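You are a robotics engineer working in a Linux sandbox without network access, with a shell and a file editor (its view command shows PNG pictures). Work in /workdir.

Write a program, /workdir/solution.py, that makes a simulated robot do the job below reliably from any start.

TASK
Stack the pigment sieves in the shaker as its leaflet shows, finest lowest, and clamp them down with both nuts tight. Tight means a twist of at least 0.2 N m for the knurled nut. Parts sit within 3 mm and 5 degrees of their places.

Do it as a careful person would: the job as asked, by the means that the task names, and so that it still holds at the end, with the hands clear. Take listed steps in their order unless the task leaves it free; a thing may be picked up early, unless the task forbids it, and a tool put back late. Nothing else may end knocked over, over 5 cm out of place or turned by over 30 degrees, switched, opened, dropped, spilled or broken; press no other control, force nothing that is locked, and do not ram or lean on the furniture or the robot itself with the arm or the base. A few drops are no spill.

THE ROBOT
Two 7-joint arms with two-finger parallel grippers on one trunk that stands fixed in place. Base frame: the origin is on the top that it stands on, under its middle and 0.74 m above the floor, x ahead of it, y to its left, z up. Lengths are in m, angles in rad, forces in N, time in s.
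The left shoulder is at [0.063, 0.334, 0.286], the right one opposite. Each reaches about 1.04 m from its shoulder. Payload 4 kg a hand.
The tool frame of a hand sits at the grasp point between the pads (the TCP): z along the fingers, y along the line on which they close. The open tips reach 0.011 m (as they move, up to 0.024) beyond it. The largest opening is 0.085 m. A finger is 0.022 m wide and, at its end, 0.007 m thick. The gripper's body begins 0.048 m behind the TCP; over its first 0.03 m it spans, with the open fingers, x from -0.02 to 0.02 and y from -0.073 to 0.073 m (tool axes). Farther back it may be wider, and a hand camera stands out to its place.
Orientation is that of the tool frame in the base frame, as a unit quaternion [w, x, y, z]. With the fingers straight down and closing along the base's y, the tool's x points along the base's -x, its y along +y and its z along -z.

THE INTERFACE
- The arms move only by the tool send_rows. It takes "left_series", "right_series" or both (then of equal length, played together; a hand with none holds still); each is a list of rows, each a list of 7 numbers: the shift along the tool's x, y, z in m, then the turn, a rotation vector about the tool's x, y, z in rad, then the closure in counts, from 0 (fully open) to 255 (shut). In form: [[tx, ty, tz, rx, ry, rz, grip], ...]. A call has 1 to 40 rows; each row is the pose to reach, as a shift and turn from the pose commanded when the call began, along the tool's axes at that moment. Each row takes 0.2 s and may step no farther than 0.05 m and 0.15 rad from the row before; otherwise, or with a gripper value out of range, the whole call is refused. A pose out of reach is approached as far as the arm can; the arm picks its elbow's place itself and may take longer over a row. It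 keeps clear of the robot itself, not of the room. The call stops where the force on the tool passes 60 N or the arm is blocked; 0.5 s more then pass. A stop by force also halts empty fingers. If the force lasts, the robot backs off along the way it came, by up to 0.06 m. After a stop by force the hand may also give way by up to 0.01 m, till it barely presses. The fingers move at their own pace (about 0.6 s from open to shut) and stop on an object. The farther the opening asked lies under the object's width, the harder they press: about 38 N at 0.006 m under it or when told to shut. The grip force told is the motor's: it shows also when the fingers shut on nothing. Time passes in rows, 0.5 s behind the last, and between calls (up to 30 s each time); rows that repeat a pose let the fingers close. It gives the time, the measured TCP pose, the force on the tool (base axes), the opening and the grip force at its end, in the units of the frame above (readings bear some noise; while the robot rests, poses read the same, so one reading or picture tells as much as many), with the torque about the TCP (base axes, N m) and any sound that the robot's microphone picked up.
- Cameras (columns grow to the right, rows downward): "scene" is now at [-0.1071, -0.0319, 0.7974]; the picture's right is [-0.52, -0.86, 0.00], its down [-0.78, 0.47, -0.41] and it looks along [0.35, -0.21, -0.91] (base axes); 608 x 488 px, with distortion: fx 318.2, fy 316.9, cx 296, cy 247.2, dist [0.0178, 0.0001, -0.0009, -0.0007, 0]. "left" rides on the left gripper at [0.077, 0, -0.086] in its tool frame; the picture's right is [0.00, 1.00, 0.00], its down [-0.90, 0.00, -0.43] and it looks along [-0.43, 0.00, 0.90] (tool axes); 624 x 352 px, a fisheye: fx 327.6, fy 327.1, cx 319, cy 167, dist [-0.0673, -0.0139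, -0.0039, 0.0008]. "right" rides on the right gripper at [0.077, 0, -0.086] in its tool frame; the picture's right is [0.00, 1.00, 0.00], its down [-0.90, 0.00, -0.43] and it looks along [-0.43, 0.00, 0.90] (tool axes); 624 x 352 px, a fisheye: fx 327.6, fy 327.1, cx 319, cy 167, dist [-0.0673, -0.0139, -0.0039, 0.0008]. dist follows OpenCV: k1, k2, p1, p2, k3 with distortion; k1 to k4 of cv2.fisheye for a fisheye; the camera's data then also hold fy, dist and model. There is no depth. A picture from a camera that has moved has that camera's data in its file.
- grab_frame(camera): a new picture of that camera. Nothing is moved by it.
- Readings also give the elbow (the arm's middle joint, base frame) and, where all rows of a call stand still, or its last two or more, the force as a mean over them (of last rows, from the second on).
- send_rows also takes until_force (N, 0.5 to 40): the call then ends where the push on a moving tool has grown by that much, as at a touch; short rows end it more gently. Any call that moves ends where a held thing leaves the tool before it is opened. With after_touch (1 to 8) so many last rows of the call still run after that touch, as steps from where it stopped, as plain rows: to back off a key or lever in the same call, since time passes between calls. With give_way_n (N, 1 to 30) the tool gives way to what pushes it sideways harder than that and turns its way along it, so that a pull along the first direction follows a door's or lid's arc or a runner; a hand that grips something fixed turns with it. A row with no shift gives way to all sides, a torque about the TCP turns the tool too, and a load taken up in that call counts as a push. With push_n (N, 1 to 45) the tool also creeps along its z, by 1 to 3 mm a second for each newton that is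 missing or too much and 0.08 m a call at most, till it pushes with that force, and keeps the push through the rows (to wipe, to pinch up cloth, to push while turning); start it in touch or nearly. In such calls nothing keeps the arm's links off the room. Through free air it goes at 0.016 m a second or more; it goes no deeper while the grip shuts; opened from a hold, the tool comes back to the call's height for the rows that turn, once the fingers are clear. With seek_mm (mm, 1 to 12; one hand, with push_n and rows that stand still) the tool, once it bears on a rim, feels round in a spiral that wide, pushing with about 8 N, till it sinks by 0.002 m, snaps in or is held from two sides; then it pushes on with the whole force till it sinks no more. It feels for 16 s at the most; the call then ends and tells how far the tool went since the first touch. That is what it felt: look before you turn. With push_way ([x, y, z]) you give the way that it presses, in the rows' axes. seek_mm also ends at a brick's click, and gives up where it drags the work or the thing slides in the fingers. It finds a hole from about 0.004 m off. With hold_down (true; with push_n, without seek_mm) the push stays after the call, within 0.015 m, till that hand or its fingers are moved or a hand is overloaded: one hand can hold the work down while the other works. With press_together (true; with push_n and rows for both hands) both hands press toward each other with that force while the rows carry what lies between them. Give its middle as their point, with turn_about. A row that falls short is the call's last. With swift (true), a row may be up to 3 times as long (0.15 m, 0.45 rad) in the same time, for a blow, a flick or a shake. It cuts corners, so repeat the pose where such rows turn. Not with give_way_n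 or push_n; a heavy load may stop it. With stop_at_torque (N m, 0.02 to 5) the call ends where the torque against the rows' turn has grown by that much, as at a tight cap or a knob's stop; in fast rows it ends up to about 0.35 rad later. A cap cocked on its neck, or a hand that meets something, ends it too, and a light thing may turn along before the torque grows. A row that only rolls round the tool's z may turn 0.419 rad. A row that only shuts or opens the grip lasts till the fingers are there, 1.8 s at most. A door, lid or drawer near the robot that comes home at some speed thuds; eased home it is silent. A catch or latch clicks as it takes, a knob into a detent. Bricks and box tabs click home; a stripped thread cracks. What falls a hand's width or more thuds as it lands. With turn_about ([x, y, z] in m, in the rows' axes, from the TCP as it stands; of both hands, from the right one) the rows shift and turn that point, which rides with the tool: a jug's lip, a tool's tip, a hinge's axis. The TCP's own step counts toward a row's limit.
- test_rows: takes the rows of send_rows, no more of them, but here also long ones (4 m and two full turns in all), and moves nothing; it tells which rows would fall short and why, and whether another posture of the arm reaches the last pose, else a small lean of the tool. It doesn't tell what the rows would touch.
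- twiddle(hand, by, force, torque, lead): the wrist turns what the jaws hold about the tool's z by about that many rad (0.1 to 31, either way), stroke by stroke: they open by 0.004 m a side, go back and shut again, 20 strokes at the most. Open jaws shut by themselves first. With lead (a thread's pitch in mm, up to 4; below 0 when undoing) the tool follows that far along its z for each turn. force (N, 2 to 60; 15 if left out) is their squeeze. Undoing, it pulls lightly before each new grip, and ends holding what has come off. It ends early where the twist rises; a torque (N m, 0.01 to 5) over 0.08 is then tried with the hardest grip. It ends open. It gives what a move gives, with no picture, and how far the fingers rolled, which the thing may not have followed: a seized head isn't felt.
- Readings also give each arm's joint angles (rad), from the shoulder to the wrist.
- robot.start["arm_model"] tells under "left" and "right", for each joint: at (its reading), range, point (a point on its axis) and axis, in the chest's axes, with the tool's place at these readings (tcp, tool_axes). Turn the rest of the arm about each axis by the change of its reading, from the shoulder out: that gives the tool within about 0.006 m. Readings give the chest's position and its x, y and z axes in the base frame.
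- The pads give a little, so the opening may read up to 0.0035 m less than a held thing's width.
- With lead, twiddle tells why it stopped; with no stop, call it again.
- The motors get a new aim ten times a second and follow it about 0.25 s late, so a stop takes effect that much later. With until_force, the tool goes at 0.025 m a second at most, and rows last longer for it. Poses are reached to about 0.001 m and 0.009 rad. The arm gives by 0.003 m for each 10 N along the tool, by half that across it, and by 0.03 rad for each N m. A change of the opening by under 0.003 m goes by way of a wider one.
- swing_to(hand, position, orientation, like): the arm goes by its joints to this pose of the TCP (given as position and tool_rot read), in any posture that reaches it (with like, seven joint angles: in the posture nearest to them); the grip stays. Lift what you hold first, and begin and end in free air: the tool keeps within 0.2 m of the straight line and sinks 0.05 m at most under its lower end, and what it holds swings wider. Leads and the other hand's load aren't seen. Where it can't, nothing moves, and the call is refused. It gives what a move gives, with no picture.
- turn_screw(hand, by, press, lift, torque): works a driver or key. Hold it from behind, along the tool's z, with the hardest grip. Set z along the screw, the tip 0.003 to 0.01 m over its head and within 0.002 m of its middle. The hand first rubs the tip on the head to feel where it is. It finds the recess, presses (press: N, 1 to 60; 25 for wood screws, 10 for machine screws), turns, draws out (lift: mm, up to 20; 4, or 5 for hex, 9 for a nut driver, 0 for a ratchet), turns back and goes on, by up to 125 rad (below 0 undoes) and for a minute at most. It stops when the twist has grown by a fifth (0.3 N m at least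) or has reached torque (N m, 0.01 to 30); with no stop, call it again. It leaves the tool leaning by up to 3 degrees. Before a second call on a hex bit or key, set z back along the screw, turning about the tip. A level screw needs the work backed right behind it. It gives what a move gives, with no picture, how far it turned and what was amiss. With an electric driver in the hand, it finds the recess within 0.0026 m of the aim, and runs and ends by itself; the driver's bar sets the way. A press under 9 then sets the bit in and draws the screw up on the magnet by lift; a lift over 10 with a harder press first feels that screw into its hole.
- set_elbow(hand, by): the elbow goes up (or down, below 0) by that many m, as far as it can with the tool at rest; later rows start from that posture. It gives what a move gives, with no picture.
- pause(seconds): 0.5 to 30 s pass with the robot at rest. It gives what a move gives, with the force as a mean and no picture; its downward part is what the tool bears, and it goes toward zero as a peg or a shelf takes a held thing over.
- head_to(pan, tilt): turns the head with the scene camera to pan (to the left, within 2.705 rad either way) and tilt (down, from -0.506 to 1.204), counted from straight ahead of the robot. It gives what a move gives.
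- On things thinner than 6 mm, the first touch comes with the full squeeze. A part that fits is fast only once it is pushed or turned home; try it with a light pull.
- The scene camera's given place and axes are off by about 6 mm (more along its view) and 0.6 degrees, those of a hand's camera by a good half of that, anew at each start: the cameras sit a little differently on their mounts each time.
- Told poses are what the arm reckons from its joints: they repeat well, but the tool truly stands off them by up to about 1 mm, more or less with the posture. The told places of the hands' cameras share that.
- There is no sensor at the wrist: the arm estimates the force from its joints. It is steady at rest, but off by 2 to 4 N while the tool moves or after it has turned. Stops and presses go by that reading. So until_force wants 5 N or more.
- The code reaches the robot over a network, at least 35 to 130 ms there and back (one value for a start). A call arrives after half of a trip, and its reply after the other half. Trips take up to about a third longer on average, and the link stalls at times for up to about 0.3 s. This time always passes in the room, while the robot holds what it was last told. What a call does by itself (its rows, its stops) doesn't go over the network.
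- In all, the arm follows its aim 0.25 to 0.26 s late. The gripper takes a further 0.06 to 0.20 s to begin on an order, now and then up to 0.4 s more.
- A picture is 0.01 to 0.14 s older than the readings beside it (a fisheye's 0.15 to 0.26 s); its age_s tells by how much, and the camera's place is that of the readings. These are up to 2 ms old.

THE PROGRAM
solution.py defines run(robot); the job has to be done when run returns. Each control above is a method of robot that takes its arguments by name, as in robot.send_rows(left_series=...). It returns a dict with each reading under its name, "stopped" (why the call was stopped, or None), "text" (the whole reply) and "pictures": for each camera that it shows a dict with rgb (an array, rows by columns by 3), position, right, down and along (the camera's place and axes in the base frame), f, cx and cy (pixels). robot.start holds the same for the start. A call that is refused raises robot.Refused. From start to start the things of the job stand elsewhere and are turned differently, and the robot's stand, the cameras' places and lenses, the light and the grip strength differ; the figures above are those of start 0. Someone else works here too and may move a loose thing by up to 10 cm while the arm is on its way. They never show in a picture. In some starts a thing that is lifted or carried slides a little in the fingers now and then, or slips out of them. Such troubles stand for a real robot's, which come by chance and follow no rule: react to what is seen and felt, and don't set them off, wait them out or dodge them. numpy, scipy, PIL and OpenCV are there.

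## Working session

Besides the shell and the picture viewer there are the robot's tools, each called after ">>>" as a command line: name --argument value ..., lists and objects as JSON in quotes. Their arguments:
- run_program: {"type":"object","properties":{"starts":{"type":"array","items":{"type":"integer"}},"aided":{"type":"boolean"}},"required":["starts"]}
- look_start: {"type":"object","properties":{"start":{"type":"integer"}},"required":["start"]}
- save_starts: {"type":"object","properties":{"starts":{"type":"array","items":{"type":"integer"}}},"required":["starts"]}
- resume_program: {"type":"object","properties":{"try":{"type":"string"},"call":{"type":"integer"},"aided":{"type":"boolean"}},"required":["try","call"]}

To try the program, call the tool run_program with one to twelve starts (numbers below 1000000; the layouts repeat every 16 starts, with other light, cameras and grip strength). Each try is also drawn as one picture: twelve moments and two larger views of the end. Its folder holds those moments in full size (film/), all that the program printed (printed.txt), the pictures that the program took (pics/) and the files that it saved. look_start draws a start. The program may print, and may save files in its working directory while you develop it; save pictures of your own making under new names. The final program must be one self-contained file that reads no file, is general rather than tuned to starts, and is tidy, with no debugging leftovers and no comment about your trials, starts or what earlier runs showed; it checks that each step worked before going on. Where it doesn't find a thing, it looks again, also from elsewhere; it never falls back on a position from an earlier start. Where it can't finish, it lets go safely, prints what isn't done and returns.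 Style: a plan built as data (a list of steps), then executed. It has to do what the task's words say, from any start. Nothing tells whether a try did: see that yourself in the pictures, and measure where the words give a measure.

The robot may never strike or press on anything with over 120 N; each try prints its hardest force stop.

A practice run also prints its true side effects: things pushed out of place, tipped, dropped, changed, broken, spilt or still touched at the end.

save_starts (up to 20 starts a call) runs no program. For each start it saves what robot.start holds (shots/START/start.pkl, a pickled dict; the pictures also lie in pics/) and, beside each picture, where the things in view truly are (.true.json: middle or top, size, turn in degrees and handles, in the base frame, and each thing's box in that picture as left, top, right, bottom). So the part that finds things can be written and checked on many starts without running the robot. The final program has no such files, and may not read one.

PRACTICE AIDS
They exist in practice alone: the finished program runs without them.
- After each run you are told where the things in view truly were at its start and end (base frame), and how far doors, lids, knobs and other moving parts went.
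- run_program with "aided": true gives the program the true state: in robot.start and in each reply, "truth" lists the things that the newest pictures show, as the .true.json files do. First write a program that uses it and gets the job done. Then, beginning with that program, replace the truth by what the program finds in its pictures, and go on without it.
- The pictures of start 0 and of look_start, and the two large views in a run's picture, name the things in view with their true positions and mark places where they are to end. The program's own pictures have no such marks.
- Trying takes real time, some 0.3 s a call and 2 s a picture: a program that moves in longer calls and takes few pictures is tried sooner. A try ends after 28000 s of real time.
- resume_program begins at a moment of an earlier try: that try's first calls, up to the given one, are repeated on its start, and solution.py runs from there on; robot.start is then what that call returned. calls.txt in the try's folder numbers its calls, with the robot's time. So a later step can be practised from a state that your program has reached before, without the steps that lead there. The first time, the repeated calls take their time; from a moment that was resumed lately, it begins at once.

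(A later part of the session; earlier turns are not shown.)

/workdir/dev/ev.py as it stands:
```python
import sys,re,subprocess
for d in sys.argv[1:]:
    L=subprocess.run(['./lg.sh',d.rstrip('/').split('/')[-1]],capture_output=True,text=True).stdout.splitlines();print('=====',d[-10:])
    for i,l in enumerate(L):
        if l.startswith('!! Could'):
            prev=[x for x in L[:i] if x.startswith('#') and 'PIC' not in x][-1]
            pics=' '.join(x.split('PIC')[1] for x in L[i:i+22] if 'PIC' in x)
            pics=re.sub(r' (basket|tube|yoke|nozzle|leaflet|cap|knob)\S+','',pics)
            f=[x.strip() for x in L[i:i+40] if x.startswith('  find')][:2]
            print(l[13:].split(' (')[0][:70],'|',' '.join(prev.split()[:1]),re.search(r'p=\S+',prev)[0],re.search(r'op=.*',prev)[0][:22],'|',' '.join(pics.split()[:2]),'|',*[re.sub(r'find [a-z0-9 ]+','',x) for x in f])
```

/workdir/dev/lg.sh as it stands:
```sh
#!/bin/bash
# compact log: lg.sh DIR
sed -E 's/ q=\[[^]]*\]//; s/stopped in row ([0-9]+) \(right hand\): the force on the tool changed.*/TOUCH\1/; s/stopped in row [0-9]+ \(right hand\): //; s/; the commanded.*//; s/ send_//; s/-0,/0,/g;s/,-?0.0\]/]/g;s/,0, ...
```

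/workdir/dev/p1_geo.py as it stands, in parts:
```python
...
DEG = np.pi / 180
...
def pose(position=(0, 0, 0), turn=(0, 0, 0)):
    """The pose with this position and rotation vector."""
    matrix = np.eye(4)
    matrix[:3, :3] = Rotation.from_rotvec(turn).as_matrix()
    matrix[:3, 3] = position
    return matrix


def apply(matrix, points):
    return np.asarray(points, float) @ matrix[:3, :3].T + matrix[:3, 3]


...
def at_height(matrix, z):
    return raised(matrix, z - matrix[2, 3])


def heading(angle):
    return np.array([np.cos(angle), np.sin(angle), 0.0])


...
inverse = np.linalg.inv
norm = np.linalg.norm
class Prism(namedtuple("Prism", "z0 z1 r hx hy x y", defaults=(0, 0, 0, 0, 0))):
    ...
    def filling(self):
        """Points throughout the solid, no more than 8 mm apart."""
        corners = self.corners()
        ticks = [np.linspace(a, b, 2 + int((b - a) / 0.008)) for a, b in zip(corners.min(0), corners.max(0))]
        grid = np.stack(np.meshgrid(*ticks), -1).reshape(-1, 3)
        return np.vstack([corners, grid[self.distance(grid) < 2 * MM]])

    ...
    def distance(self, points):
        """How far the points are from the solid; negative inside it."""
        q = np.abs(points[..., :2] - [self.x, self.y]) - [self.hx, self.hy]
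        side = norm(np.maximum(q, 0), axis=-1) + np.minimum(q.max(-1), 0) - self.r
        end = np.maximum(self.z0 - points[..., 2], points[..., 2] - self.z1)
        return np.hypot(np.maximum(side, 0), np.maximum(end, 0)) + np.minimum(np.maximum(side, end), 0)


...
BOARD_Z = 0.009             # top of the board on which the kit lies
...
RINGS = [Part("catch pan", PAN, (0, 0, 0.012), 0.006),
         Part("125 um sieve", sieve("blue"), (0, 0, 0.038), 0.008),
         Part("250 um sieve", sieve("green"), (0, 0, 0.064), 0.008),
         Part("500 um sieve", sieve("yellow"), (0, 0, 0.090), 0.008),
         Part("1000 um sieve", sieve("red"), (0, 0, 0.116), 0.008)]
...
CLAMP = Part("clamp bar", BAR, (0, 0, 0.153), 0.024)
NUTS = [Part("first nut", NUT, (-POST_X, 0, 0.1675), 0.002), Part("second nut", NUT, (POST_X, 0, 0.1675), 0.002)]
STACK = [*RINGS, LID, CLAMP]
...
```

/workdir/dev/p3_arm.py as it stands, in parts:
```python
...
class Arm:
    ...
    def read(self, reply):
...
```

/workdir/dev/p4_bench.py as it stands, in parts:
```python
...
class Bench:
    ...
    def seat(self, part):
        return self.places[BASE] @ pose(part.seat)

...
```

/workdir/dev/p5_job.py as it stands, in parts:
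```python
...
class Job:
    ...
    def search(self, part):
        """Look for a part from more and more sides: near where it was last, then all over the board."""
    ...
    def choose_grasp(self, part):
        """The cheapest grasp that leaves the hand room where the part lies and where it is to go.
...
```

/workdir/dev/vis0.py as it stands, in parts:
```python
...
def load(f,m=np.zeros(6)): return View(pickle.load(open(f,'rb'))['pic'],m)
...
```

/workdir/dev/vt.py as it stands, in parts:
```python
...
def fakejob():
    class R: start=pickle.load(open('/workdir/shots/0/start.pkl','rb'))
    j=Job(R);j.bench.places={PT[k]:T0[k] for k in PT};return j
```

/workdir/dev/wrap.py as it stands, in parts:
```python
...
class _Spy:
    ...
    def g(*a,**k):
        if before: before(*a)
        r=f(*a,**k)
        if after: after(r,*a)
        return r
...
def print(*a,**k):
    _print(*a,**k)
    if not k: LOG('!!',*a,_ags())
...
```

```bash
cd /workdir/dev; python3 ev.py ../runs/025_start{22,23,29,30,32} | sed -E 's/screw on the |fit the //; s/ g=[0-9]+//' | cut -c1-200; grep -h "## inject" ../runs/025_start{22,29,30,32}/log.txt; grep -h "## probe" ../runs/025_*/log.txt | cut -c9-70
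```

```text
===== 25_start22
125 um sieve: the fingers met something.  | #51 p=[354.7,-562.1,66.2] op=29.9  TOUCH7 | sieve[385,-576,26]y113t0 | [385.4,-575.5,9.0]y-0.1t0.0 [0.89]
500 um sieve: injected drop.  | #119 p=[306.6,-329.6,165.8] op=14.0   | pan[270,-330,38]y90t0 sieve[269,-330,64]y92t0 | None [0.32, 0.36, 0.4, 0.42] None [0.34, 0.35, 0.37, 0.38]
500 um sieve: the 500 um sieve is not to be seen. | #175 p=[311.1,-229.8,224.5] op=85.0   |  | None [0.2, 0.21, 0.23, 0.27] None [0.18, 0.2, 0.22, 0.24]
500 um sieve: the 500 um sieve is not to be seen. | #211 p=[310.9,-229.9,224.6] op=85.3   |  | None [0.21, 0.22, 0.23, 0.25] None [0.2, 0.21, 0.22, 0.24]
500 um sieve: the 500 um sieve is not to be seen. | #247 p=[311.1,-230.1,224.9] op=85.3   |  | None [0.2, 0.23, 0.24, 0.26] None [0.19, 0.2, 0.22, 0.25]
500 um sieve: the 500 um sieve is not to be seen. | #283 p=[311.2,-230.1,224.5] op=85.0   |  | None [0.2, 0.22, 0.25, 0.27] None [0.16, 0.2, 0.21, 0.25]
500 um sieve: the 500 um sieve is not to be seen. | #319 p=[310.7,-230.2,224.7] op=85.3   |  |
===== 25_start23
125 um sieve: the fingers met something.  | #49 p=[354.2,-562.2,65.9] op=30.1  TOUCH6 | sieve[368,-540,26]y127t0 | [367.6,-539.5,9.0]y-0.3t0.0 [0.91]
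125 um sieve: injected drop.  | #74 p=[396.6,-330.8,104.3] op=14.8   | sieve[361,-350,27]y105t2 | [362.4,-349.7,11.0]y0.2t3.6 [0.72, 0.98]
cover: injected drop.  | #181 p=[350.5,-329.5,217.6] op=23.9   | cover[362,-331,26]y91t0 | [361.2,-330.6,9.0]y0.1t0.0 [1.0]
first nut: injected drop.  | #250 p=[387.8,-418.5,115.8] op=35.6   | nut[350,-419,17]y170t0 | [350.3,-418.3,9.0]y-0.3t0.0 [0.6, 0.64, 0.69, 0.99]
second nut: injected drop.  | #314 p=[278.7,-270.7,227.0] op=35.6   | nut[843,-412,-732]y164t0 | [276.1,-389.8,176.5]y-0.2t0.0 [0.57, 0.67, 0.85, 0.89] [264.1,-396.7,180.4]y0.2t172.6 [0.7, 0.72, 0.82,
second nut: it slipped out of the fingers.  | #333 p=[273.1,-391.4,239.0] op=0.0  the held  | pan[269,-345,38]y87t0 sieve[269,-346,64]y30t0 | [264.1,-396.7,180.4]y0.2t172.6 [0.7, 0.72, 0.82, 0.94] [26
second nut: it slipped out of the fingers.  | #356 p=[270.0,-413.7,232.3] op=0.0  the held  | pan[267,-347,38]y86t0 sieve[267,-347,64]y29t0 | [261.7,-397.0,180.0]y-0.3t172.2 [0.74, 0.75, 0.83, 0.94]
second nut: it slipped out of the fingers.  | #381 p=[262.3,-412.5,244.0] op=0.0  the held  | pan[263,-377,38]y85t0 sieve[263,-377,64]y30t0 | [252.7,-443.9,179.8]y134.6t95.1 [0.57, 0.59, 0.61, 0.74] [
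second nut: it slipped out of the fingers.  | #400 p=[266.8,-428.9,237.8] op=0.0  the held  | pan[260,-403,38]y86t0 sieve[261,-403,64]y32t0 | [222.0,-322.1,12.7]y103.6t90.0 [0.64, 0.65, 0.68, 0.69]
second nut: there is no room to grasp the second nut. | #410 p=[325.0,-400.1,225.3] op=85.1   |  |
===== 25_start29
500 um sieve: the fingers missed the 500 um sieve.  | #96 p=[275.8,-466.9,46.0] op=30.0   | sieve[190,-487,26]y103t0 | [190.4,-487.5,6.4]y0.0t3.3 [0.81, 0.82, 0.83, 0.84]
500 um sieve: injected drop.  | #121 p=[397.3,-335.4,113.6] op=14.7   | sieve[364,-340,27]y94t2 | [362.1,-340.4,9.0]y0.9t0.0 [0.79, 0.91]
clamp bar: injected drop.  | #206 p=[276.0,-330.1,244.4] op=37.5   | bar[340,-330,13]y89t0 | [475.1,-361.2,19.0]y90.0t0.0 [0.73, 0.74, 0.76, 1.0] [339.5,-329.9,8.4]y89.4t0.0 [0.45, 0.51, 0.55, 1.0]
clamp bar: there is no room to grasp the clamp bar. | #227 p=[519.6,-294.4,225.2] op=84.8   |  |
clamp bar: there is no room to grasp the clamp bar.  | #229 p=[519.7,-294.4,225.2] op=84.8   |  |
clamp bar: there is no room to grasp the clamp bar.  | #230 p=[519.6,-294.4,225.2] op=84.8   |  |
clamp bar: there is no room to grasp the clamp bar.  | #231 p=[519.6,-294.4,225.2] op=84.8   |  |
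clamp bar: there is no room to grasp the clamp bar.  | #232 p=[519.7,-294.4,225.2] op=84.8   |  |
===== 25_start30
catch pan: it slipped out of the fingers.  | #30 p=[242.2,-84.8,103.7] op=0.0   | pan[209,-93,26]y90t0 | [208.6,-93.7,9.0]y0.0t0.0 [0.22, 0.34, 1.0]
catch pan: injected drop.  | #55 p=[374.6,-93.6,103.7] op=14.0   | pan[273,-95,43]y92t39 sieve[337,-90,26]y68t0 | [271.5,-95.3]y-0.0t0.0 [0.55, 0.68, 0.7, 0.72]
catch pan: the fingers met something.  | #73 p=[289.2,-126.4,97.4] op=30.4  TOUCH6 | pan[269,-96,41]y96t33 sieve[340,-89,26]y68t0 | [289.1,-139.8,9.0]y-0.0t0.0 [0.16, 0.17, 1.0]
catch pan: the fingers met something.  | #79 p=[279.1,-60.9,95.3] op=30.4  TOUCH8 | pan[265,-96,26]y102t0 sieve[344,-89,26]y67t0 | [289.1,-139.8,9.0]y-0.0t0.0 [0.16, 0.17, 1.0]
catch pan: it slipped out of the fingers.  | #92 p=[286.3,-150.4,244.3] op=0.0  the held  | pan[289,-140,26]y122t0 sieve[257,-212,26]y75t0 | [289.1,-139.8,9.0]y-0.0t0.0 [0.16, 0.17, 1.0]
500 um sieve: injected drop.  | #191 p=[337.5,-330.4,166.4] op=14.0   | sieve[363,-332,26]y86t0 bar[421,-330,23]y90t0 | [362.5,-332.1,9.0]y-0.0t0.0 [0.76, 0.84]
clamp bar: it slipped out of the fingers.  | #303 p=[420.2,-330.4,244.0] op=0.0  the held  | bar[434,-329,20]y49t7 | [434.1,-329.3,15.2]y48.6t7.3 [0.57, 0.96]
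clamp bar: the fingers met something.  | #320 p=[434.2,-326.8,43.4] op=50.4  TOUCH4 |  |
clamp bar: the fingers met something.  | #328 p=[435.2,-326.4,43.2] op=50.4  TOUCH5 |  |
clamp bar: the fingers met something.  | #336 p=[434.6,-326.8,43.4] op=50.4  TOUCH4 |  |
clamp bar: the fingers met something.  | #344 p=[433.9,-326.5,43.3] op=50.4  TOUCH5 |  |
clamp bar: the fingers met something.  | #352 p=[433.3,-326.4,43.4] op=50.4  TOUCH5 |  |
===== 25_start32
catch pan: injected drop.  | #34 p=[397.8,-315.5,103.5] op=13.9   | pan[359,-274,26]y89t0 | [360.1,-273.7,9.0]y-0.2t0.0 [0.27, 0.28, 0.3, 1.0] [274.3,-328.7,23.7]y-0.2t5.7 [0.68, 1.0]
catch pan: it slipped out of the fingers.  | #56 p=[306.9,-330.0,86.8] op=0.0   | pan[272,-330,42]y44t7 | [274.3,-328.7,23.7]y-0.2t5.7 [0.68, 1.0]
catch pan: there is no room to grasp the catch pan. | #66 p=[309.5,-259.4,225.7] op=85.3   |  |
catch pan: there is no room to grasp the catch pan.  | #67 p=[309.4,-259.4,225.6] op=85.3   |  |
catch pan: there is no room to grasp the catch pan.  | #68 p=[309.4,-259.4,225.6] op=85.3   |  |
catch pan: there is no room to grasp the catch pan.  | #69 p=[309.4,-259.4,225.6] op=85.3   |  |
## inject drop 500 um sieve 0.9 [302.1,-329.9,129.0]y90.0t0.0
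## inject drop 500 um sieve 0.61 [361.1,-336.2,66.9]y90.5t0.1
## inject drop clamp bar 0.75 [316.0,-329.6,221.0]y90.0t0.0
## inject drop catch pan 0.13 [285.1,-92.8,67.4]y89.6t0.3
## inject drop 500 um sieve 0.82 [352.4,-330.3,129.0]y89.9t0.0
## inject drop catch pan 0.61 [361.5,-276.8,67.4]y89.9t0.1
 first nut [94.0, 94.0, 93.0] [0.47, 0.23] [(89.0, [0.271, -0.
 second nut [7.0, 7.0, 7.0] [0.0, 0.19] [(89.0, [0.271, -0.33,
 first nut [106.0, 106.0, 106.0] [0.02, 0.17] [(89.0, [0.27, -
 second nut [-39.0, -39.0, -39.0] [0.19, 0.21] [(89.0, [0.27, 
 first nut [94.0, 94.0, 94.0] [0.39, 0.14] [(90.0, [0.271, -0.
 second nut [-39.0, -39.0, -39.0] [0.31, 0.2] [(90.0, [0.271, 
 first nut [-159.0, -158.0, -159.0] [-0.05, -0.01] [(87.0, [0.
 second nut [-54.0, -54.0, -54.0] [0.4, 0.39] [(87.0, [0.268, 
 first nut [-140.0, -141.0, -141.0] [0.45, 0.5] [(90.0, [0.271
 second nut [-50.0, -50.0, -50.0] [0.49, 0.43] [(90.0, [0.272,
```

View /workdir/runs/025_start30/film.png

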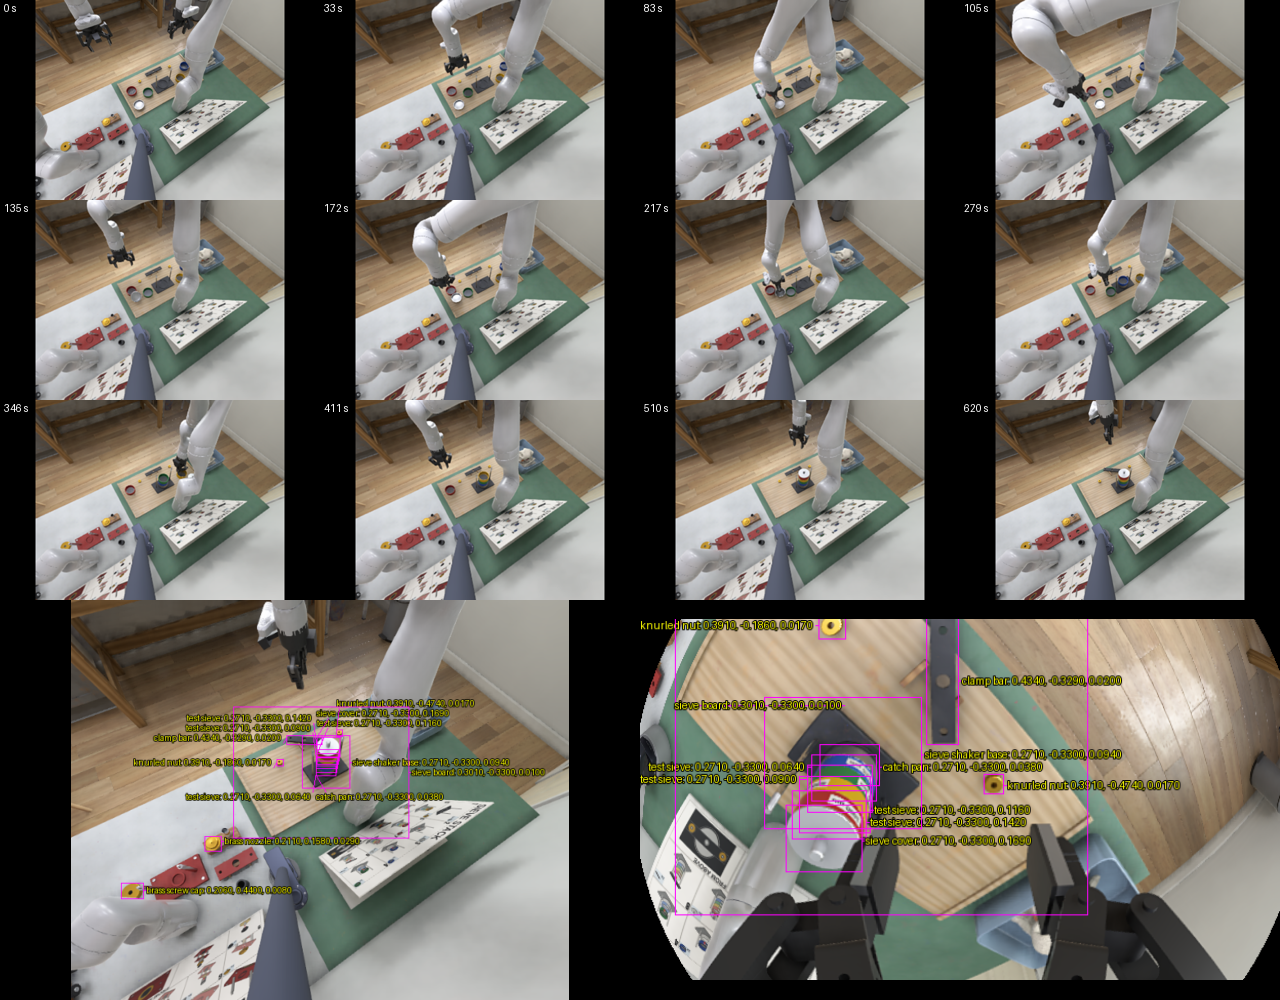

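```bash
cd /workdir/dev && for s in 17 24 26 28 31; do echo $s $(grep -h "## inject" ../runs/025_start$s/log.txt | sed -E 's/## inject (drop|tumble) //; s/ [01]\.[0-9]+ / /; s/\]y.*/]/; s/\.[0-9]//g'); done
cat > t21.py <<'EOF'
exec(open('vt.py').read())
j=fakejob();b=j.bench
p=RINGS[0]
for ax in ([5.7,0,0],[0,5.7,0],[0,-5.7,0]):
    b.places[p]=pose([.2743,-.3287,.0237],np.array(ax)*DEG)
    try: g=j.choose_grasp(p);print(g.cost)
    except Trouble as e: print(e)
EOF
python3 t21.py; ./lg.sh 025_start32 | awk '/^#50 /,/^#67 /' | grep -v "pause\|PIC$" | sed -E 's/ (basket|tube|yoke|nozzle|leaflet|cap|knob)\S+//g; s/ t=\S+//' | cut -c1-150
```

```text
17 cover [360,-574,50] clamp bar [416,-330,179] first nut [361,-390,48] second nut [360,-270,200]
24 catch pan [361,-221,67] 1000 um sieve [361,-329,155] first nut [364,-397,48] second nut [329,-270,200]
26 250 um sieve [362,-197,69] clamp bar [415,-330,221] first nut [363,-397,48] second nut [371,-241,43]
28 125 um sieve [359,-344,67] clamp bar [415,-330,152] first nut [371,-418,48] second nut [360,-277,195]
31 250 um sieve [330,-329,103] cover [361,-329,174] first nut [362,-389,53] second nut [303,-270,200]
2.3519863335964306
1.9702453977816168
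there is no room to grasp the catch pan
#50 [7, 8] p=[385.5,-248.8,54.0] F=[-0.4,-0.1] op=29.9 g=0  
#51 [5, 6] p=[385.2,-249.6,45.4] F=[0.6,0.5,0.8] op=29.9 g=0  
#52 [1] p=[385.3,-249.6,45.4] F=[0.6,0.4,0.8] op=4.1 g=27  
#53 [4] p=[385.3,-249.1,103.8] F=[0.9,-0.1,-0.6] op=4.1 g=27  
#55 PIC pan[360,-274,85]y90t0
  grip [-0.0,35.7,37.0]y180.0t180.0 (a=0.95 d=[0,-0.3])
#56 [17] p=[306.9,-330.0,86.8] F=[1.6,-0.4,-0.7] op=0.0 g=24  
!! Could not fit the catch pan: it slipped out of the fingers. 
#57 [1] p=[307.0,-330.0,86.7] F=[1.4,-0.6,-0.4] op=0.0 g=24  the held thing left the tool
#58 [15] p=[312.8,-398.4,225.2] F=[1.5,-0.2,0.6] op=0.0 g=24  
#59 [1] p=[312.7,-398.4,225.2] F=[1.2,-0.3,0.5] op=85.3 g=0  
#61 PIC pan[272,-330,42]y44t7
#62 [25] p=[309.6,-259.4,224.2] F=[-0.5,-1.0,0.2] op=85.3 g=0  
#63 [1] p=[309.6,-259.4,224.3] F=[-0.6,-0.9,0.1] op=85.3 g=0  
  find catch pan [274.3,-328.7,23.7]y-0.2t5.7 [0.68, 1.0]
#66 [1] p=[309.5,-259.4,225.7] F=[-0.6,-0.7,-0.1] op=85.3 g=0  
!! Could not fit the catch pan: there is no room to grasp the catch pan. (a=0.68 d=[-0.3,-1.1]) (a=1.00 d=[4.3,1.0,2.7,1.5,-5.5])
#67 [1] p=[309.4,-259.4,225.6] F=[-0.5,-0.6] op=85.3 g=0  
```

```bash
cd /workdir/dev && cat > t22.py <<'EOF'
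exec(open('vt.py').read())
j=fakejob();b=j.bench;j.spots=[b.places[p] for p in RINGS+NUTS]
for p in STACK+NUTS:
    home=b.places[p];bad=[];n=0;t0=time.time()
    for r,a in product((.04,.07,.1),range(0,360,30)):
        pl=pose(r*heading(a*DEG))@home
        if p is CLAMP: pl=at_height(pl,BOARD_Z)
        pts=apply(pl,np.vstack([s.filling() for s in p.shape.solids]))
        gap=min(s.distance(apply(inverse(q),pts)).min() for o,q in b.places.items() if o is not p for s in o.shape.solids)
        if gap<.008 or pts[:,0].min()<.145 or pts[:,1].min()<-.63 or pts[:,1].max()>-.03: continue
        b.places[p]=pl;n+=1
        try: j.choose_grasp(p)
        except Trouble: bad.append(f'({pl[0,3]*1e3:.0f},{pl[1,3]*1e3:.0f} g{gap*1e3:.0f})')
    print(p.name,n,*bad,round(time.time()-t0),flush=True)
    b.places[p]=b.seat(p);b.fitted.add(p)
EOF
timeout 570 python3 t22.py;  python3 - <<'EOF'
import pickle,glob
f=sorted(glob.glob('/workdir/runs/024_start21/*.pkl'))[0]
for t in pickle.load(open(f,'rb'))['truth']:
    if t['name'] in('sieve board',): print(t)
EOF
```

```text
catch pan 4 0
125 um sieve 10 1
250 um sieve 12 1
500 um sieve 10 1
1000 um sieve 19 1
cover 12 1
clamp bar 25 (346,-330 g11) 6
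first nut 34 2
second nut 34 2
{'name': 'sieve board', 'centre': [0.301, -0.33, 0.01], 'size': [0.62, 0.33, 0.019], 'yaw': 90.0, 'tilt': 0, 'foot_top_z': [0.0, 0.019]}
```

```bash
cd /workdir/dev && cat > sl.sh <<'EOF'
#!/bin/bash
# sl.sh DIR FROM TO : short log
./lg.sh $1 | awk "/^#$2 /,/^#$3 /" | sed -E 's/ (basket|tube|yoke|nozzle|leaflet|cap|knob)\S+//g; s/ t=\S+//; s/ F=\S+//; s/ g=[0-9]+//; s/(first|second) nut/nut/; s/ d=\[[^]]*\]//g' | grep -v "pause\|PIC$" | grep -v "^#[0-9]* .* op=[0-9.]* *$" | grep -v "confirm shaker True" | cut -c1-150
EOF
chmod +x sl.sh; python3 ev.py ../runs/025_start{17,24,28,31} | grep -v injected | sed -E 's/screw on the |fit the //; s/ g=[0-9]+//' | cut -c1-180
```

```text
===== 25_start17
first nut: the first nut does not sit right in the finger | #259 p=[345.2,-367.9,77.7] op=14.8   | nut[337,-361,21]y140t90 | [270.9,-330.3,9.0]y90.1t0.0 [0.54, 0.62, 1.0]
===== 25_start24
second nut: it slipped out of the fingers.  | #320 p=[273.8,-389.3,235.3] op=0.0  the held  | pan[269,-332,38]y93t0 sieve[269,-333,64]y89t0 | None [0.52, 0.53, 0.66, 0.68] [346.5,-
second nut: the second nut does not stay put. | #392 p=[355.2,-403.8,225.3] op=85.1   |  | [277.8,-385.4,176.5]y-0.6t0.0 [0.69, 0.7, 0.8, 0.91] None [0.7, 0.71, 0.72, 0.85]
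===== 25_start28
catch pan: it slipped out of the fingers.  | #31 p=[241.9,-84.5,104.4] op=0.0   | pan[215,-85,26]y87t0 | [215.1,-85.0,9.0]y-0.1t0.0 [1.0]
125 um sieve: it slipped out of the fingers.  | #76 p=[354.6,-562.0,103.7] op=0.0   | sieve[328,-574,26]y112t0 | [328.3,-574.1,9.0]y-0.1t0.0 [0.94] [364.7,-342.7,10.7]y0.2t3.8 [0.6
cover: the fingers missed the cover.  | #204 p=[201.1,-575.2,45.5] op=41.9   | cover[259,-582,26]y92t0 | [258.8,-582.5,9.0]y-0.3t0.0 [1.0]
first nut: the first nut does not go into its place.  | #401 p=[267.5,-388.4,222.3] op=23.7   | nut[388,-473,17]y23t0 | [271.1,-329.8,9.0]y90.0t0.0 [0.46, 0.62, 1.0]
first nut: the first nut does not go into its place.  | #478 p=[266.1,-390.1,230.4] op=23.7   | pan[267,-332,38]y87t0 sieve[267,-331,90]y87t0 | [267.1,-331.9,9.0]y87.0t0.0 [0.5, 0.
first nut: it slipped out of the fingers.  | #506 p=[353.7,-396.9,121.1] op=0.0  the held  | nut[355,-392,17]y14t0 | [354.8,-392.0,9.0]y0.2t0.0 [0.61, 0.62, 0.8, 1.0]
===== 25_start31
recover: the arm fell short of its pose.  | #238 p=[378.7,-388.9,280.6] op=0.0   | nut[339,-386,21]y-115t90 | [347.6,-388.3,21.7]y72.7t90.0 [0.65, 0.67, 0.77, 0.82]
first nut: it slipped out of the fingers.  | #292 p=[392.0,-459.7,48.4] op=0.0  the held  | nut[391,-437,17]y23t180 | [392.2,-436.4,24.0]y0.1t180.0 [0.68, 0.69, 0.89, 1.0]
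```

```bash
cd /workdir/dev && ./sl.sh 025_start28 318 372 | head -40; ./sl.sh 025_start28 415 440 | head -20;  ./sl.sh 025_start28 520 560 | head -24; echo; ./sl.sh 025_start24 296 322; sed -n '/^#232 /,/^#239 /p' ../runs/025_start31/log.txt | cut -c1-200
```

```text
#322 PIC nut[353,-439,56]y40t90
  grip [-11.6,-0.0,22.7]y-90.0t115.0 (a=0.90)
#324 [16, 6] p=[391.0,-459.7,34.2] op=23.7  TOUCH15
#332 PIC nut[391,-472,17]y22t0
  find nut [390.8,-472.3,9.0]y-0.0t0.0 [0.58, 0.62, 0.69, 1.0]
== grasp nut [0.0,0.0]y0.0t0.0 [0.0,0.0,27.0]y-90.0t180.0 -> [271.1,-389.9,176.5]y90.1t0.0
  confirm nut True [390.6,-472.6,9.0]y90.1t0.0 (a=1.00)
#350 PIC nut[391,-472,56]y22t0
  grip [-0.0,-0.0,27.0]y-90.0t180.0 (a=1.00)
#353 PIC nut[274,-390,209]y23t0
  grip [4.9,-0.3,21.5]y-90.0t179.0 (a=0.94) (a=0.67)
#356 [6, 6] p=[266.5,-390.3,204.2] op=23.7  TOUCH2
#359 PIC nut[267,-390,204]y22t1
  grip [4.9,-0.3,21.5]y-90.0t179.0 (a=0.90)
#361 [4, 6] p=[265.3,-389.9,204.2] op=23.7  TOUCH4
#364 PIC nut[266,-390,204]y22t1
  grip [4.9,-0.3,21.5]y-90.0t179.0 (a=0.88)
#367 [6, 6] p=[266.7,-389.8,204.1] op=23.7  TOUCH2
#370 PIC nut[268,-390,204]y23t1
  grip [4.9,-0.3,21.5]y-90.0t179.0 (a=0.94)
#372 [4, 6] p=[266.2,-388.7,204.3] op=23.7  TOUCH4
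  confirm nut True [389.7,-473.4,13.0]y90.2t0.2 (a=1.00)
#425 PIC nut[387,-473,52]y23t0
  grip [-0.0,-0.0,27.0]y-90.0t180.0 (a=1.00)
#428 PIC nut[270,-389,203]y23t1
  grip [-0.0,-0.0,27.0]y-90.0t180.0 (a=0.89)
#431 [6, 6] p=[272.0,-390.3,208.4] op=23.7  TOUCH3
#434 PIC pan[269,-330,38]y89t0 sieve[269,-331,64]y15t0 sieve[269,-331,90]y89t0 sieve[269,-331,116]y89t0 sieve[269,-331,142]y89t0 cover[269,-331,169]y9
  grip [0.0,0.0,29.6]y-90.0t180.0 (a=0.85)
#437 [6, 6] p=[267.0,-390.6,210.2] op=23.7  TOUCH3
#440 PIC nut[265,-391,206]y21t0
  confirm nut True [355.0,-392.3,9.0]y87.0t0.0 (a=1.00)
#530 PIC nut[355,-392,56]y21t1
  grip [-0.0,-0.0,27.0]y-90.0t180.0 (a=1.00)
#533 PIC nut[263,-392,207]y21t0
  grip [-0.0,-0.0,27.0]y-90.0t180.0 (a=0.70)
#536 [6, 6] p=[264.3,-392.0,203.9] op=23.7  TOUCH5
#540 PIC cover[267,-331,169]y89t0 bar[267,-331,166]y87t0 nut[264,-392,184]y21t0
  confirm nut True [264.1,-391.9,176.5]y86.9t0.0 (a=0.96)
  confirm nut True [264.0,-391.9,176.5]y87.1t0.0 (a=0.96)
#547 twidd [15, 15, 0.07, 1.25] p=[263.8,-391.8,201.6] op=36.8 14.992 
#551 PIC nut[264,-392,181]y-120t0
  confirm nut True [263.9,-392.1,173.5]y86.7t0.0 (a=1.00)
#554 twidd [np.float64(14.664634649887597), 15, 0.07, 1.25] p=[263.6,-392.4,199.1] op=35.8 14.661 
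#558 PIC cover[267,-332,169]y89t0 bar[267,-332,166]y87t0 nut[264,-392,179]y124t0
  confirm nut True [264.0,-392.2,170.6]y86.8t0.0 (a=1.00)
== grasp nut [0.0,0.0]y0.0t0.0 [0.0,0.0,27.0]y-90.0t180.0 -> [270.3,-272.3,176.5]y86.8t0.0

#300 PIC nut[392,-185,52]y-90t1
  grip [-0.0,-0.0,27.0]y-90.0t180.0 (a=0.99)
## inject drop nut 0.8 [329.8,-270.3,200.5]y89.6t0.0
!! Could not screw on the nut: injected drop. 
#306 PIC nut[476,-225,11]y-135t48
  find nut [276.7,-389.5,176.5]y-0.2t0.0 [0.74, 0.77, 0.82, 0.92]
== grasp nut [0.0,0.0]y0.0t0.0 [0.0,0.0,27.0]y-90.0t180.0 -> [270.9,-269.8,176.5]y89.6t0.0
  confirm nut True [273.6,-390.0,176.5]y89.6t0.0 (a=0.98)
#320 [2] p=[273.8,-389.3,235.3] op=0.0  the held thing left the tool
!! Could not screw on the nut: it slipped out of the fingers. 
#232 PIC nut[391,-474,56]y-90t1
  grip [-0.0,-0.0,27.0]y-90.0t180.0 (a=1.00 d=[0,0,-0.2,0,0,0.0])
## inject tumble first nut 0.29 [362.6,-389.3,53.6]y90.1t0.0
#233 t=435.1 send_ [18] p=[379.5,-389.1,91.5] F=[-0.5,-0.1,-2.6] op=25.6 g=35 q=[0.19,1.07,0.57,1.41,-0.22,1.68,0.43]  
#234 t=436.7 send_ [3] p=[379.4,-389.0,91.7] F=[0.4,-0.2,-2.3] op=36.0 g=0 q=[0.19,1.06,0.57,1.41,-0.22,1.68,0.43]  
#235 t=437.7 send_ [2] p=[379.2,-389.5,122.6] F=[0.1,0.7,-2.7] op=36.5 g=0 q=[0.21,1.01,0.6,1.41,-0.2,1.74,0.45]  
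!! Could not screw on the first nut: injected drop. 
#236 t=438.9 send_ [1] p=[379.2,-389.6,122.5] F=[-0.3,0.2,-2.8] op=0.0 g=26 q=[0.21,1.01,0.6,1.41,-0.2,1.74,0.45]  
#237 t=440.8 set_e [0.3] p=[379.4,-389.4,122.2] F=[1.5,0.6,-1.8] op=0.0 g=26 q=[-0.06,0.95,0.09,1.39,0.04,1.71,0.13]  
#238 t=443.1 send_ [9] p=[378.7,-388.9,280.6] F=[0.6,-0.1,-2.1] op=0.0 g=26 q=[0.07,0.74,0.34,1.27,0.0,2.05,0.29]  
!! Could not recover: the arm fell short of its pose. 
== grasp first nut [0.0,0.0,0.0]y0.0t0.0 [0.0,6.3,27.6]y-90.1t152.6 -> [392.6,-473.5,9.0]y0.2t0.0
#239 t=444.5 send_ [1] p=[379.1,-389.3,280.7] F=[1.4,0.1,-2.8] op=40.0 g=0 q=[0.07,0.74,0.34,1.27,0.0,2.05,0.29]  
```

```bash
cd /workdir/dev && cat > gr.py <<'EOF'
import sys,re,pickle,numpy as np,os
from scipy.spatial.transform import Rotation as Ro
N=0
for d in sys.argv[1:]:
    cur=None;out=[]
    for l in open(d+'/log.txt'):
        if l.startswith('== grasp'):
            cur=l[9:l.index('[')].strip();m=re.findall(r'\[(\S+?),(\S+?),(\S+?)\]y(\S+?)t(\S+)',l);plain=m[1][4]=='180.0';g0=None;last=np.zeros(4);t0=None;gl=None
        if 'PIC' in l: n=int(l[1:].split()[0])
        m=re.match(r'#\d+ t=(\S+) .* op=(\S+)',l)
        if m:
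            t=float(m[1])
            if cur and t0 is None and float(m[2])<29: t0=t
            if cur and t0 and t0>0 and float(m[2])<1 and t-t0>0 and 'inject' not in prev and '[1]' not in l: out.append(f'SLIP:{cur[:6]}@{t-t0:.1f}');t0=-1
        prev=l
        if l.startswith('  grip') and plain:
            p=pickle.load(open(f'{d}/{n:03d}.pkl','rb'))
            key=cur.split()[-1];c=[x for x in p['truth'] if x['name'].endswith(key)]
            if not c: continue
            x=min(c,key=lambda x:np.linalg.norm(x['centre']-p['p']));loc=p['R'].T@(x['centre']-p['p'])*1e3
            nom={'pan':20,'sieve':20,'cover':19,'bar':20,'nut':19.5}[key]
            e=np.array([loc[0],abs(loc[1])-(35.7 if key in('pan','sieve') else 0),loc[2]-nom,x['tilt']]);N+=1
            g=l.split()[1]
            if np.abs(e-last).max()>2 or (gl and g!=gl): out.append(f'{cur[:6]}#{n}@{t-t0:.1f}{np.round(e).astype(int).tolist()}'.replace(' ','')+('->'+g if gl and g!=gl or not re.search(r',(37|36|24|27)\.0\].*t180',g) else ''));last=e
            gl=g
    if out: print(d[-11:],*out)
print(N)
EOF
python3 gr.py ../runs/01[56]_* ../runs/02[45]_* | cut -c1-420
```

```text
/015_start1 250um#98@8.9[0,0,5,0]->[-0.0,-35.7,43.0]y-0.0t180.0 500um#119@9.7[0,0,4,1]->[0.0,35.7,40.1]y180.0t180.0 1000u#140@9.2[0,0,6,0]->[-0.0,-35.7,44.0]y-0.0t180.0
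015_start19 250um#98@2.6[0,0,-1,3] 250um#101@9.1[0,0,-1,0]
015_start25 SLIP:catch @4.9 catch#57@8.7[0,1,4,0]->[-0.0,-35.7,42.0]y-0.0t180.0 125um#79@8.3[0,1,8,2]->[0.0,35.7,44.1]y180.0t180.0 250um#101@8.9[0,1,13,0]->[-0.0,-35.7,50.8]y-0.0t180.0 SLIP:500 um@1.4 1000u#191@2.1[1,1,7,0]->[-0.0,-35.7,43.6]y-0.0t180.0 cover#248@11.7[-1,0,3,0]->[0.0,0.0,39.5]y-90.0t180.0
/015_start3 SLIP:125 um@1.3 SLIP:cover@6.9 cover#183@9.5[0,1,1,0]->[0.0,0.0,38.7]y-90.0t180.0 SLIP:second@4.8
015_start39 500um#120@2.7[0,1,2,4] 500um#123@10.2[0,1,1,1]
015_start43 SLIP:cover@7.2 clamp#208@16.4[0,0,2,0]->[0.0,0.0,27.1]y180.0t180.0
015_start49 SLIP:catch @1.4 cover#161@11.9[0,1,4,0]->[0.0,0.0,40.1]y-90.0t180.0
/015_start6 125um#57@8.6[0,0,6,0]->[0.0,35.7,43.2]y180.0t180.0 500um#100@9.9[0,0,3,0]->[0.0,35.7,39.4]y180.0t180.0 SLIP:1000 u@1.4 clamp#183@16.7[0,0,3,0]->[0.0,0.0,26.7]y180.0t180.0 clamp#210@2.2[-1,0,2,0]->[0.0,0.0,26.4]y180.0t180.0 clamp#214@13.8[0,0,2,7]->[0.0,0.0,26.4]y180.0t180.0
016_start10 SLIP:125 um@8.8 SLIP:1000 u@1.4 1000u#163@9.0[0,0,6,0]->[-0.0,-35.7,42.6]y-0.0t180.0 SLIP:clamp @12.5 SLIP:first @17.1 SLIP:second@9.7
016_start11 125um#57@8.3[0,0,3,1]->[0.0,35.7,40.1]y180.0t180.0 500um#100@9.4[0,0,2,0]->[0.0,35.7,39.5]y180.0t180.0
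016_start12 125um#54@2.4[0,1,3,1]->[0.0,35.7,40.0]y180.0t180.0 SLIP:125 um@8.7 SLIP:clamp @13.9 SLIP:first @17.6 SLIP:second@9.5
016_start13 SLIP:catch @12.1 catch#59@2.1[0,1,0,25] catch#62@10.7[0,0,0,0] SLIP:250 um@13.5 250um#124@2.5[0,1,1,17] 250um#127@7.2[0,0,1,1] 500um#148@9.5[1,0,4,0]->[0.0,35.7,41.0]y180.0t180.0 cover#190@11.5[0,1,3,1]->[0.0,0.0,39.9]y-90.0t180.0 SLIP:first @16.7 first#253@2.3[0,0,3,1]->[0.0,0.0,30.1]y-90.0t180.0 SLIP:second@9.4
016_start14 1000u#121@9.3[0,0,8,0]->[-0.0,-35.7,45.5]y-0.0t180.0 cover#139@2.3[0,1,2,0] clamp#163@8.0[1,1,3,0]->[0.0,0.0,26.4]y-0.0t180.0 SLIP:first @5.0
/016_start7 SLIP:catch @16.7 catch#54@2.4[0,0,0,9] catch#57@6.0[1,0,0,1] 250um#101@8.8[0,0,7,0]->[-0.0,-35.7,43.6]y-0.0t180.0 SLIP:1000 u@14.9 SLIP:first @10.8 SLIP:second@16.2
/016_start8 125um#54@2.4[0,0,5,3]->[0.0,35.7,42.0]y180.0t180.0 125um#57@8.3[0,0,5,0]->[0.0,35.7,42.0]y180.0t180.0 250um#79@8.8[0,0,4,1]->[-0.0,-35.7,40.3]y-0.0t180.0 500um#101@9.7[0,1,6,0]->[0.0,35.7,41.7]y180.0t180.0 SLIP:1000 u@14.9 SLIP:cover@13.5 cover#184@2.2[0,0,-1,13] cover#187@9.3[0,0,0,1] SLIP:first @10.6 SLIP:second@15.3 SLIP:second@2.2
/016_start9 cover#142@11.4[0,0,1,0]->[0.0,0.0,38.5]y-90.0t180.0
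024_start11 250um#76@2.5[1,0,4,0]->[-0.0,-35.7,39.8]y-0.0t180.0 1000u#121@9.2[0,0,5,0]->[-0.0,-35.7,42.7]y-0.0t180.0
024_start15 catch#43@15.5[0,0,16,0]->[-0.0,-35.7,53.5]y-0.0t180.0 500um#129@9.7[-1,0,4,0]->[0.0,35.7,40.5]y180.0t180.0 1000u#150@9.2[1,0,4,0]->[-0.0,-35.7,41.3]y-0.0t180.0 SLIP:clamp @1.1
024_start17 125um#56@2.5[0,0,5,2]->[0.0,35.7,41.4]y180.0t180.0 SLIP:clamp @12.6 SLIP:first @17.8
024_start18 SLIP:second@5.6
024_start20 125um#54@2.6[1,0,5,2]->[0.0,35.7,42.5]y180.0t180.0 SLIP:125 um@10.4 125um#79@8.0[-1,-1,2,4] SLIP:first @7.2 SLIP:second@16.1
024_start21 250um#81@8.5[0,0,3,0]->[-0.0,-35.7,41.7]y-0.0t180.0
025_start17 SLIP:cover@13.3 SLIP:clamp @13.2 SLIP:first @17.9 SLIP:second@10.7
025_start22 SLIP:500 um@12.3
025_start23 SLIP:125 um@9.9 SLIP:cover@14.0 SLIP:first @17.0 SLIP:second@10.6 SLIP:second@1.3 SLIP:second@1.1 SLIP:second@1.4 SLIP:second@1.4
025_start24 SLIP:catch @15.5 catch#54@2.4[0,1,-1,6] catch#57@6.9[0,0,-1,1] SLIP:1000 u@9.4 SLIP:first @17.1 SLIP:second@10.6 SLIP:second@1.1
025_start26 SLIP:250 um@13.2 250um#100@2.4[0,0,2,19]->[-0.0,-35.7,40.0]y-0.0t180.0 250um#103@7.3[0,1,2,1]->[-0.0,-35.7,40.0]y-0.0t180.0 500um#124@9.5[1,0,7,0]->[0.0,35.7,43.4]y180.0t180.0 SLIP:clamp @13.3 SLIP:first @10.8 SLIP:second@16.0
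025_start28 SLIP:catch @1.3 catch#58@10.0[0,0,10,0]->[-0.0,-35.7,47.7]y-0.0t180.0 SLIP:125 um@2.5 SLIP:125 um@10.3 1000u#188@9.0[0,0,13,1]->[-0.0,-35.7,49.5]y-0.0t180.0 SLIP:clamp @12.5 SLIP:first @16.7 first#353@8.2[2,0,-1,0]->[4.9,-0.3,21.5]y-90.0t179.0 first#425@2.2[-2,0,4,0] first#434@14.3[-2,0,4,0]->[0.0,0.0,29.6]y-90.0t180.0 SLIP:first @4.9 SLIP:second@10.4
025_start29 125um#54@2.5[0,0,6,0]->[0.0,35.7,42.1]y180.0t180.0 250um#76@2.5[0,0,4,0]->[-0.0,-35.7,40.2]y-0.0t180.0 250um#79@8.9[1,0,9,0]->[-0.0,-35.7,47.4]y-0.0t180.0 SLIP:500 um@11.7 500um#145@9.9[-1,1,2,2]->[0.0,35.7,39.0]y180.0t180.0 1000u#166@9.1[0,0,4,0]->[-0.0,-35.7,42.3]y-0.0t180.0 SLIP:clamp @14.4
025_start30 SLIP:catch @1.4 SLIP:catch @11.8 catch#91@2.4[-1,0,6,3]->[-2.5,-36.8,45.0]y-0.1t173.9 SLIP:catch @5.9 125um#135@2.6[-1,0,4,0]->[0.0,35.7,41.6]y180.0t180.0 125um#138@8.4[0,1,12,0]->[0.0,35.7,48.8]y180.0t180.0 SLIP:500 um@11.5 500um#215@10.2[0,0,4,0]->[-0.0,-35.7,40.8]y-0.0t180.0 1000u#248@2.5[0,0,3,0]->[-0.0,-35.7,40.1]y-0.0t180.0 SLIP:clamp @5.2
025_start31 SLIP:250 um@15.9 250um#99@2.4[-1,0,-3,13]->[-0.0,-35.7,31.0]y-0.0t180.0 250um#102@9.9[-1,1,-4,2]->[-0.0,-35.7,33.5]y-0.0t180.0 SLIP:cover@13.3 SLIP:first @12.6 SLIP:first @8.9 SLIP:second@9.6
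025_start32 SLIP:catch @16.4 SLIP:catch @6.7
724
```

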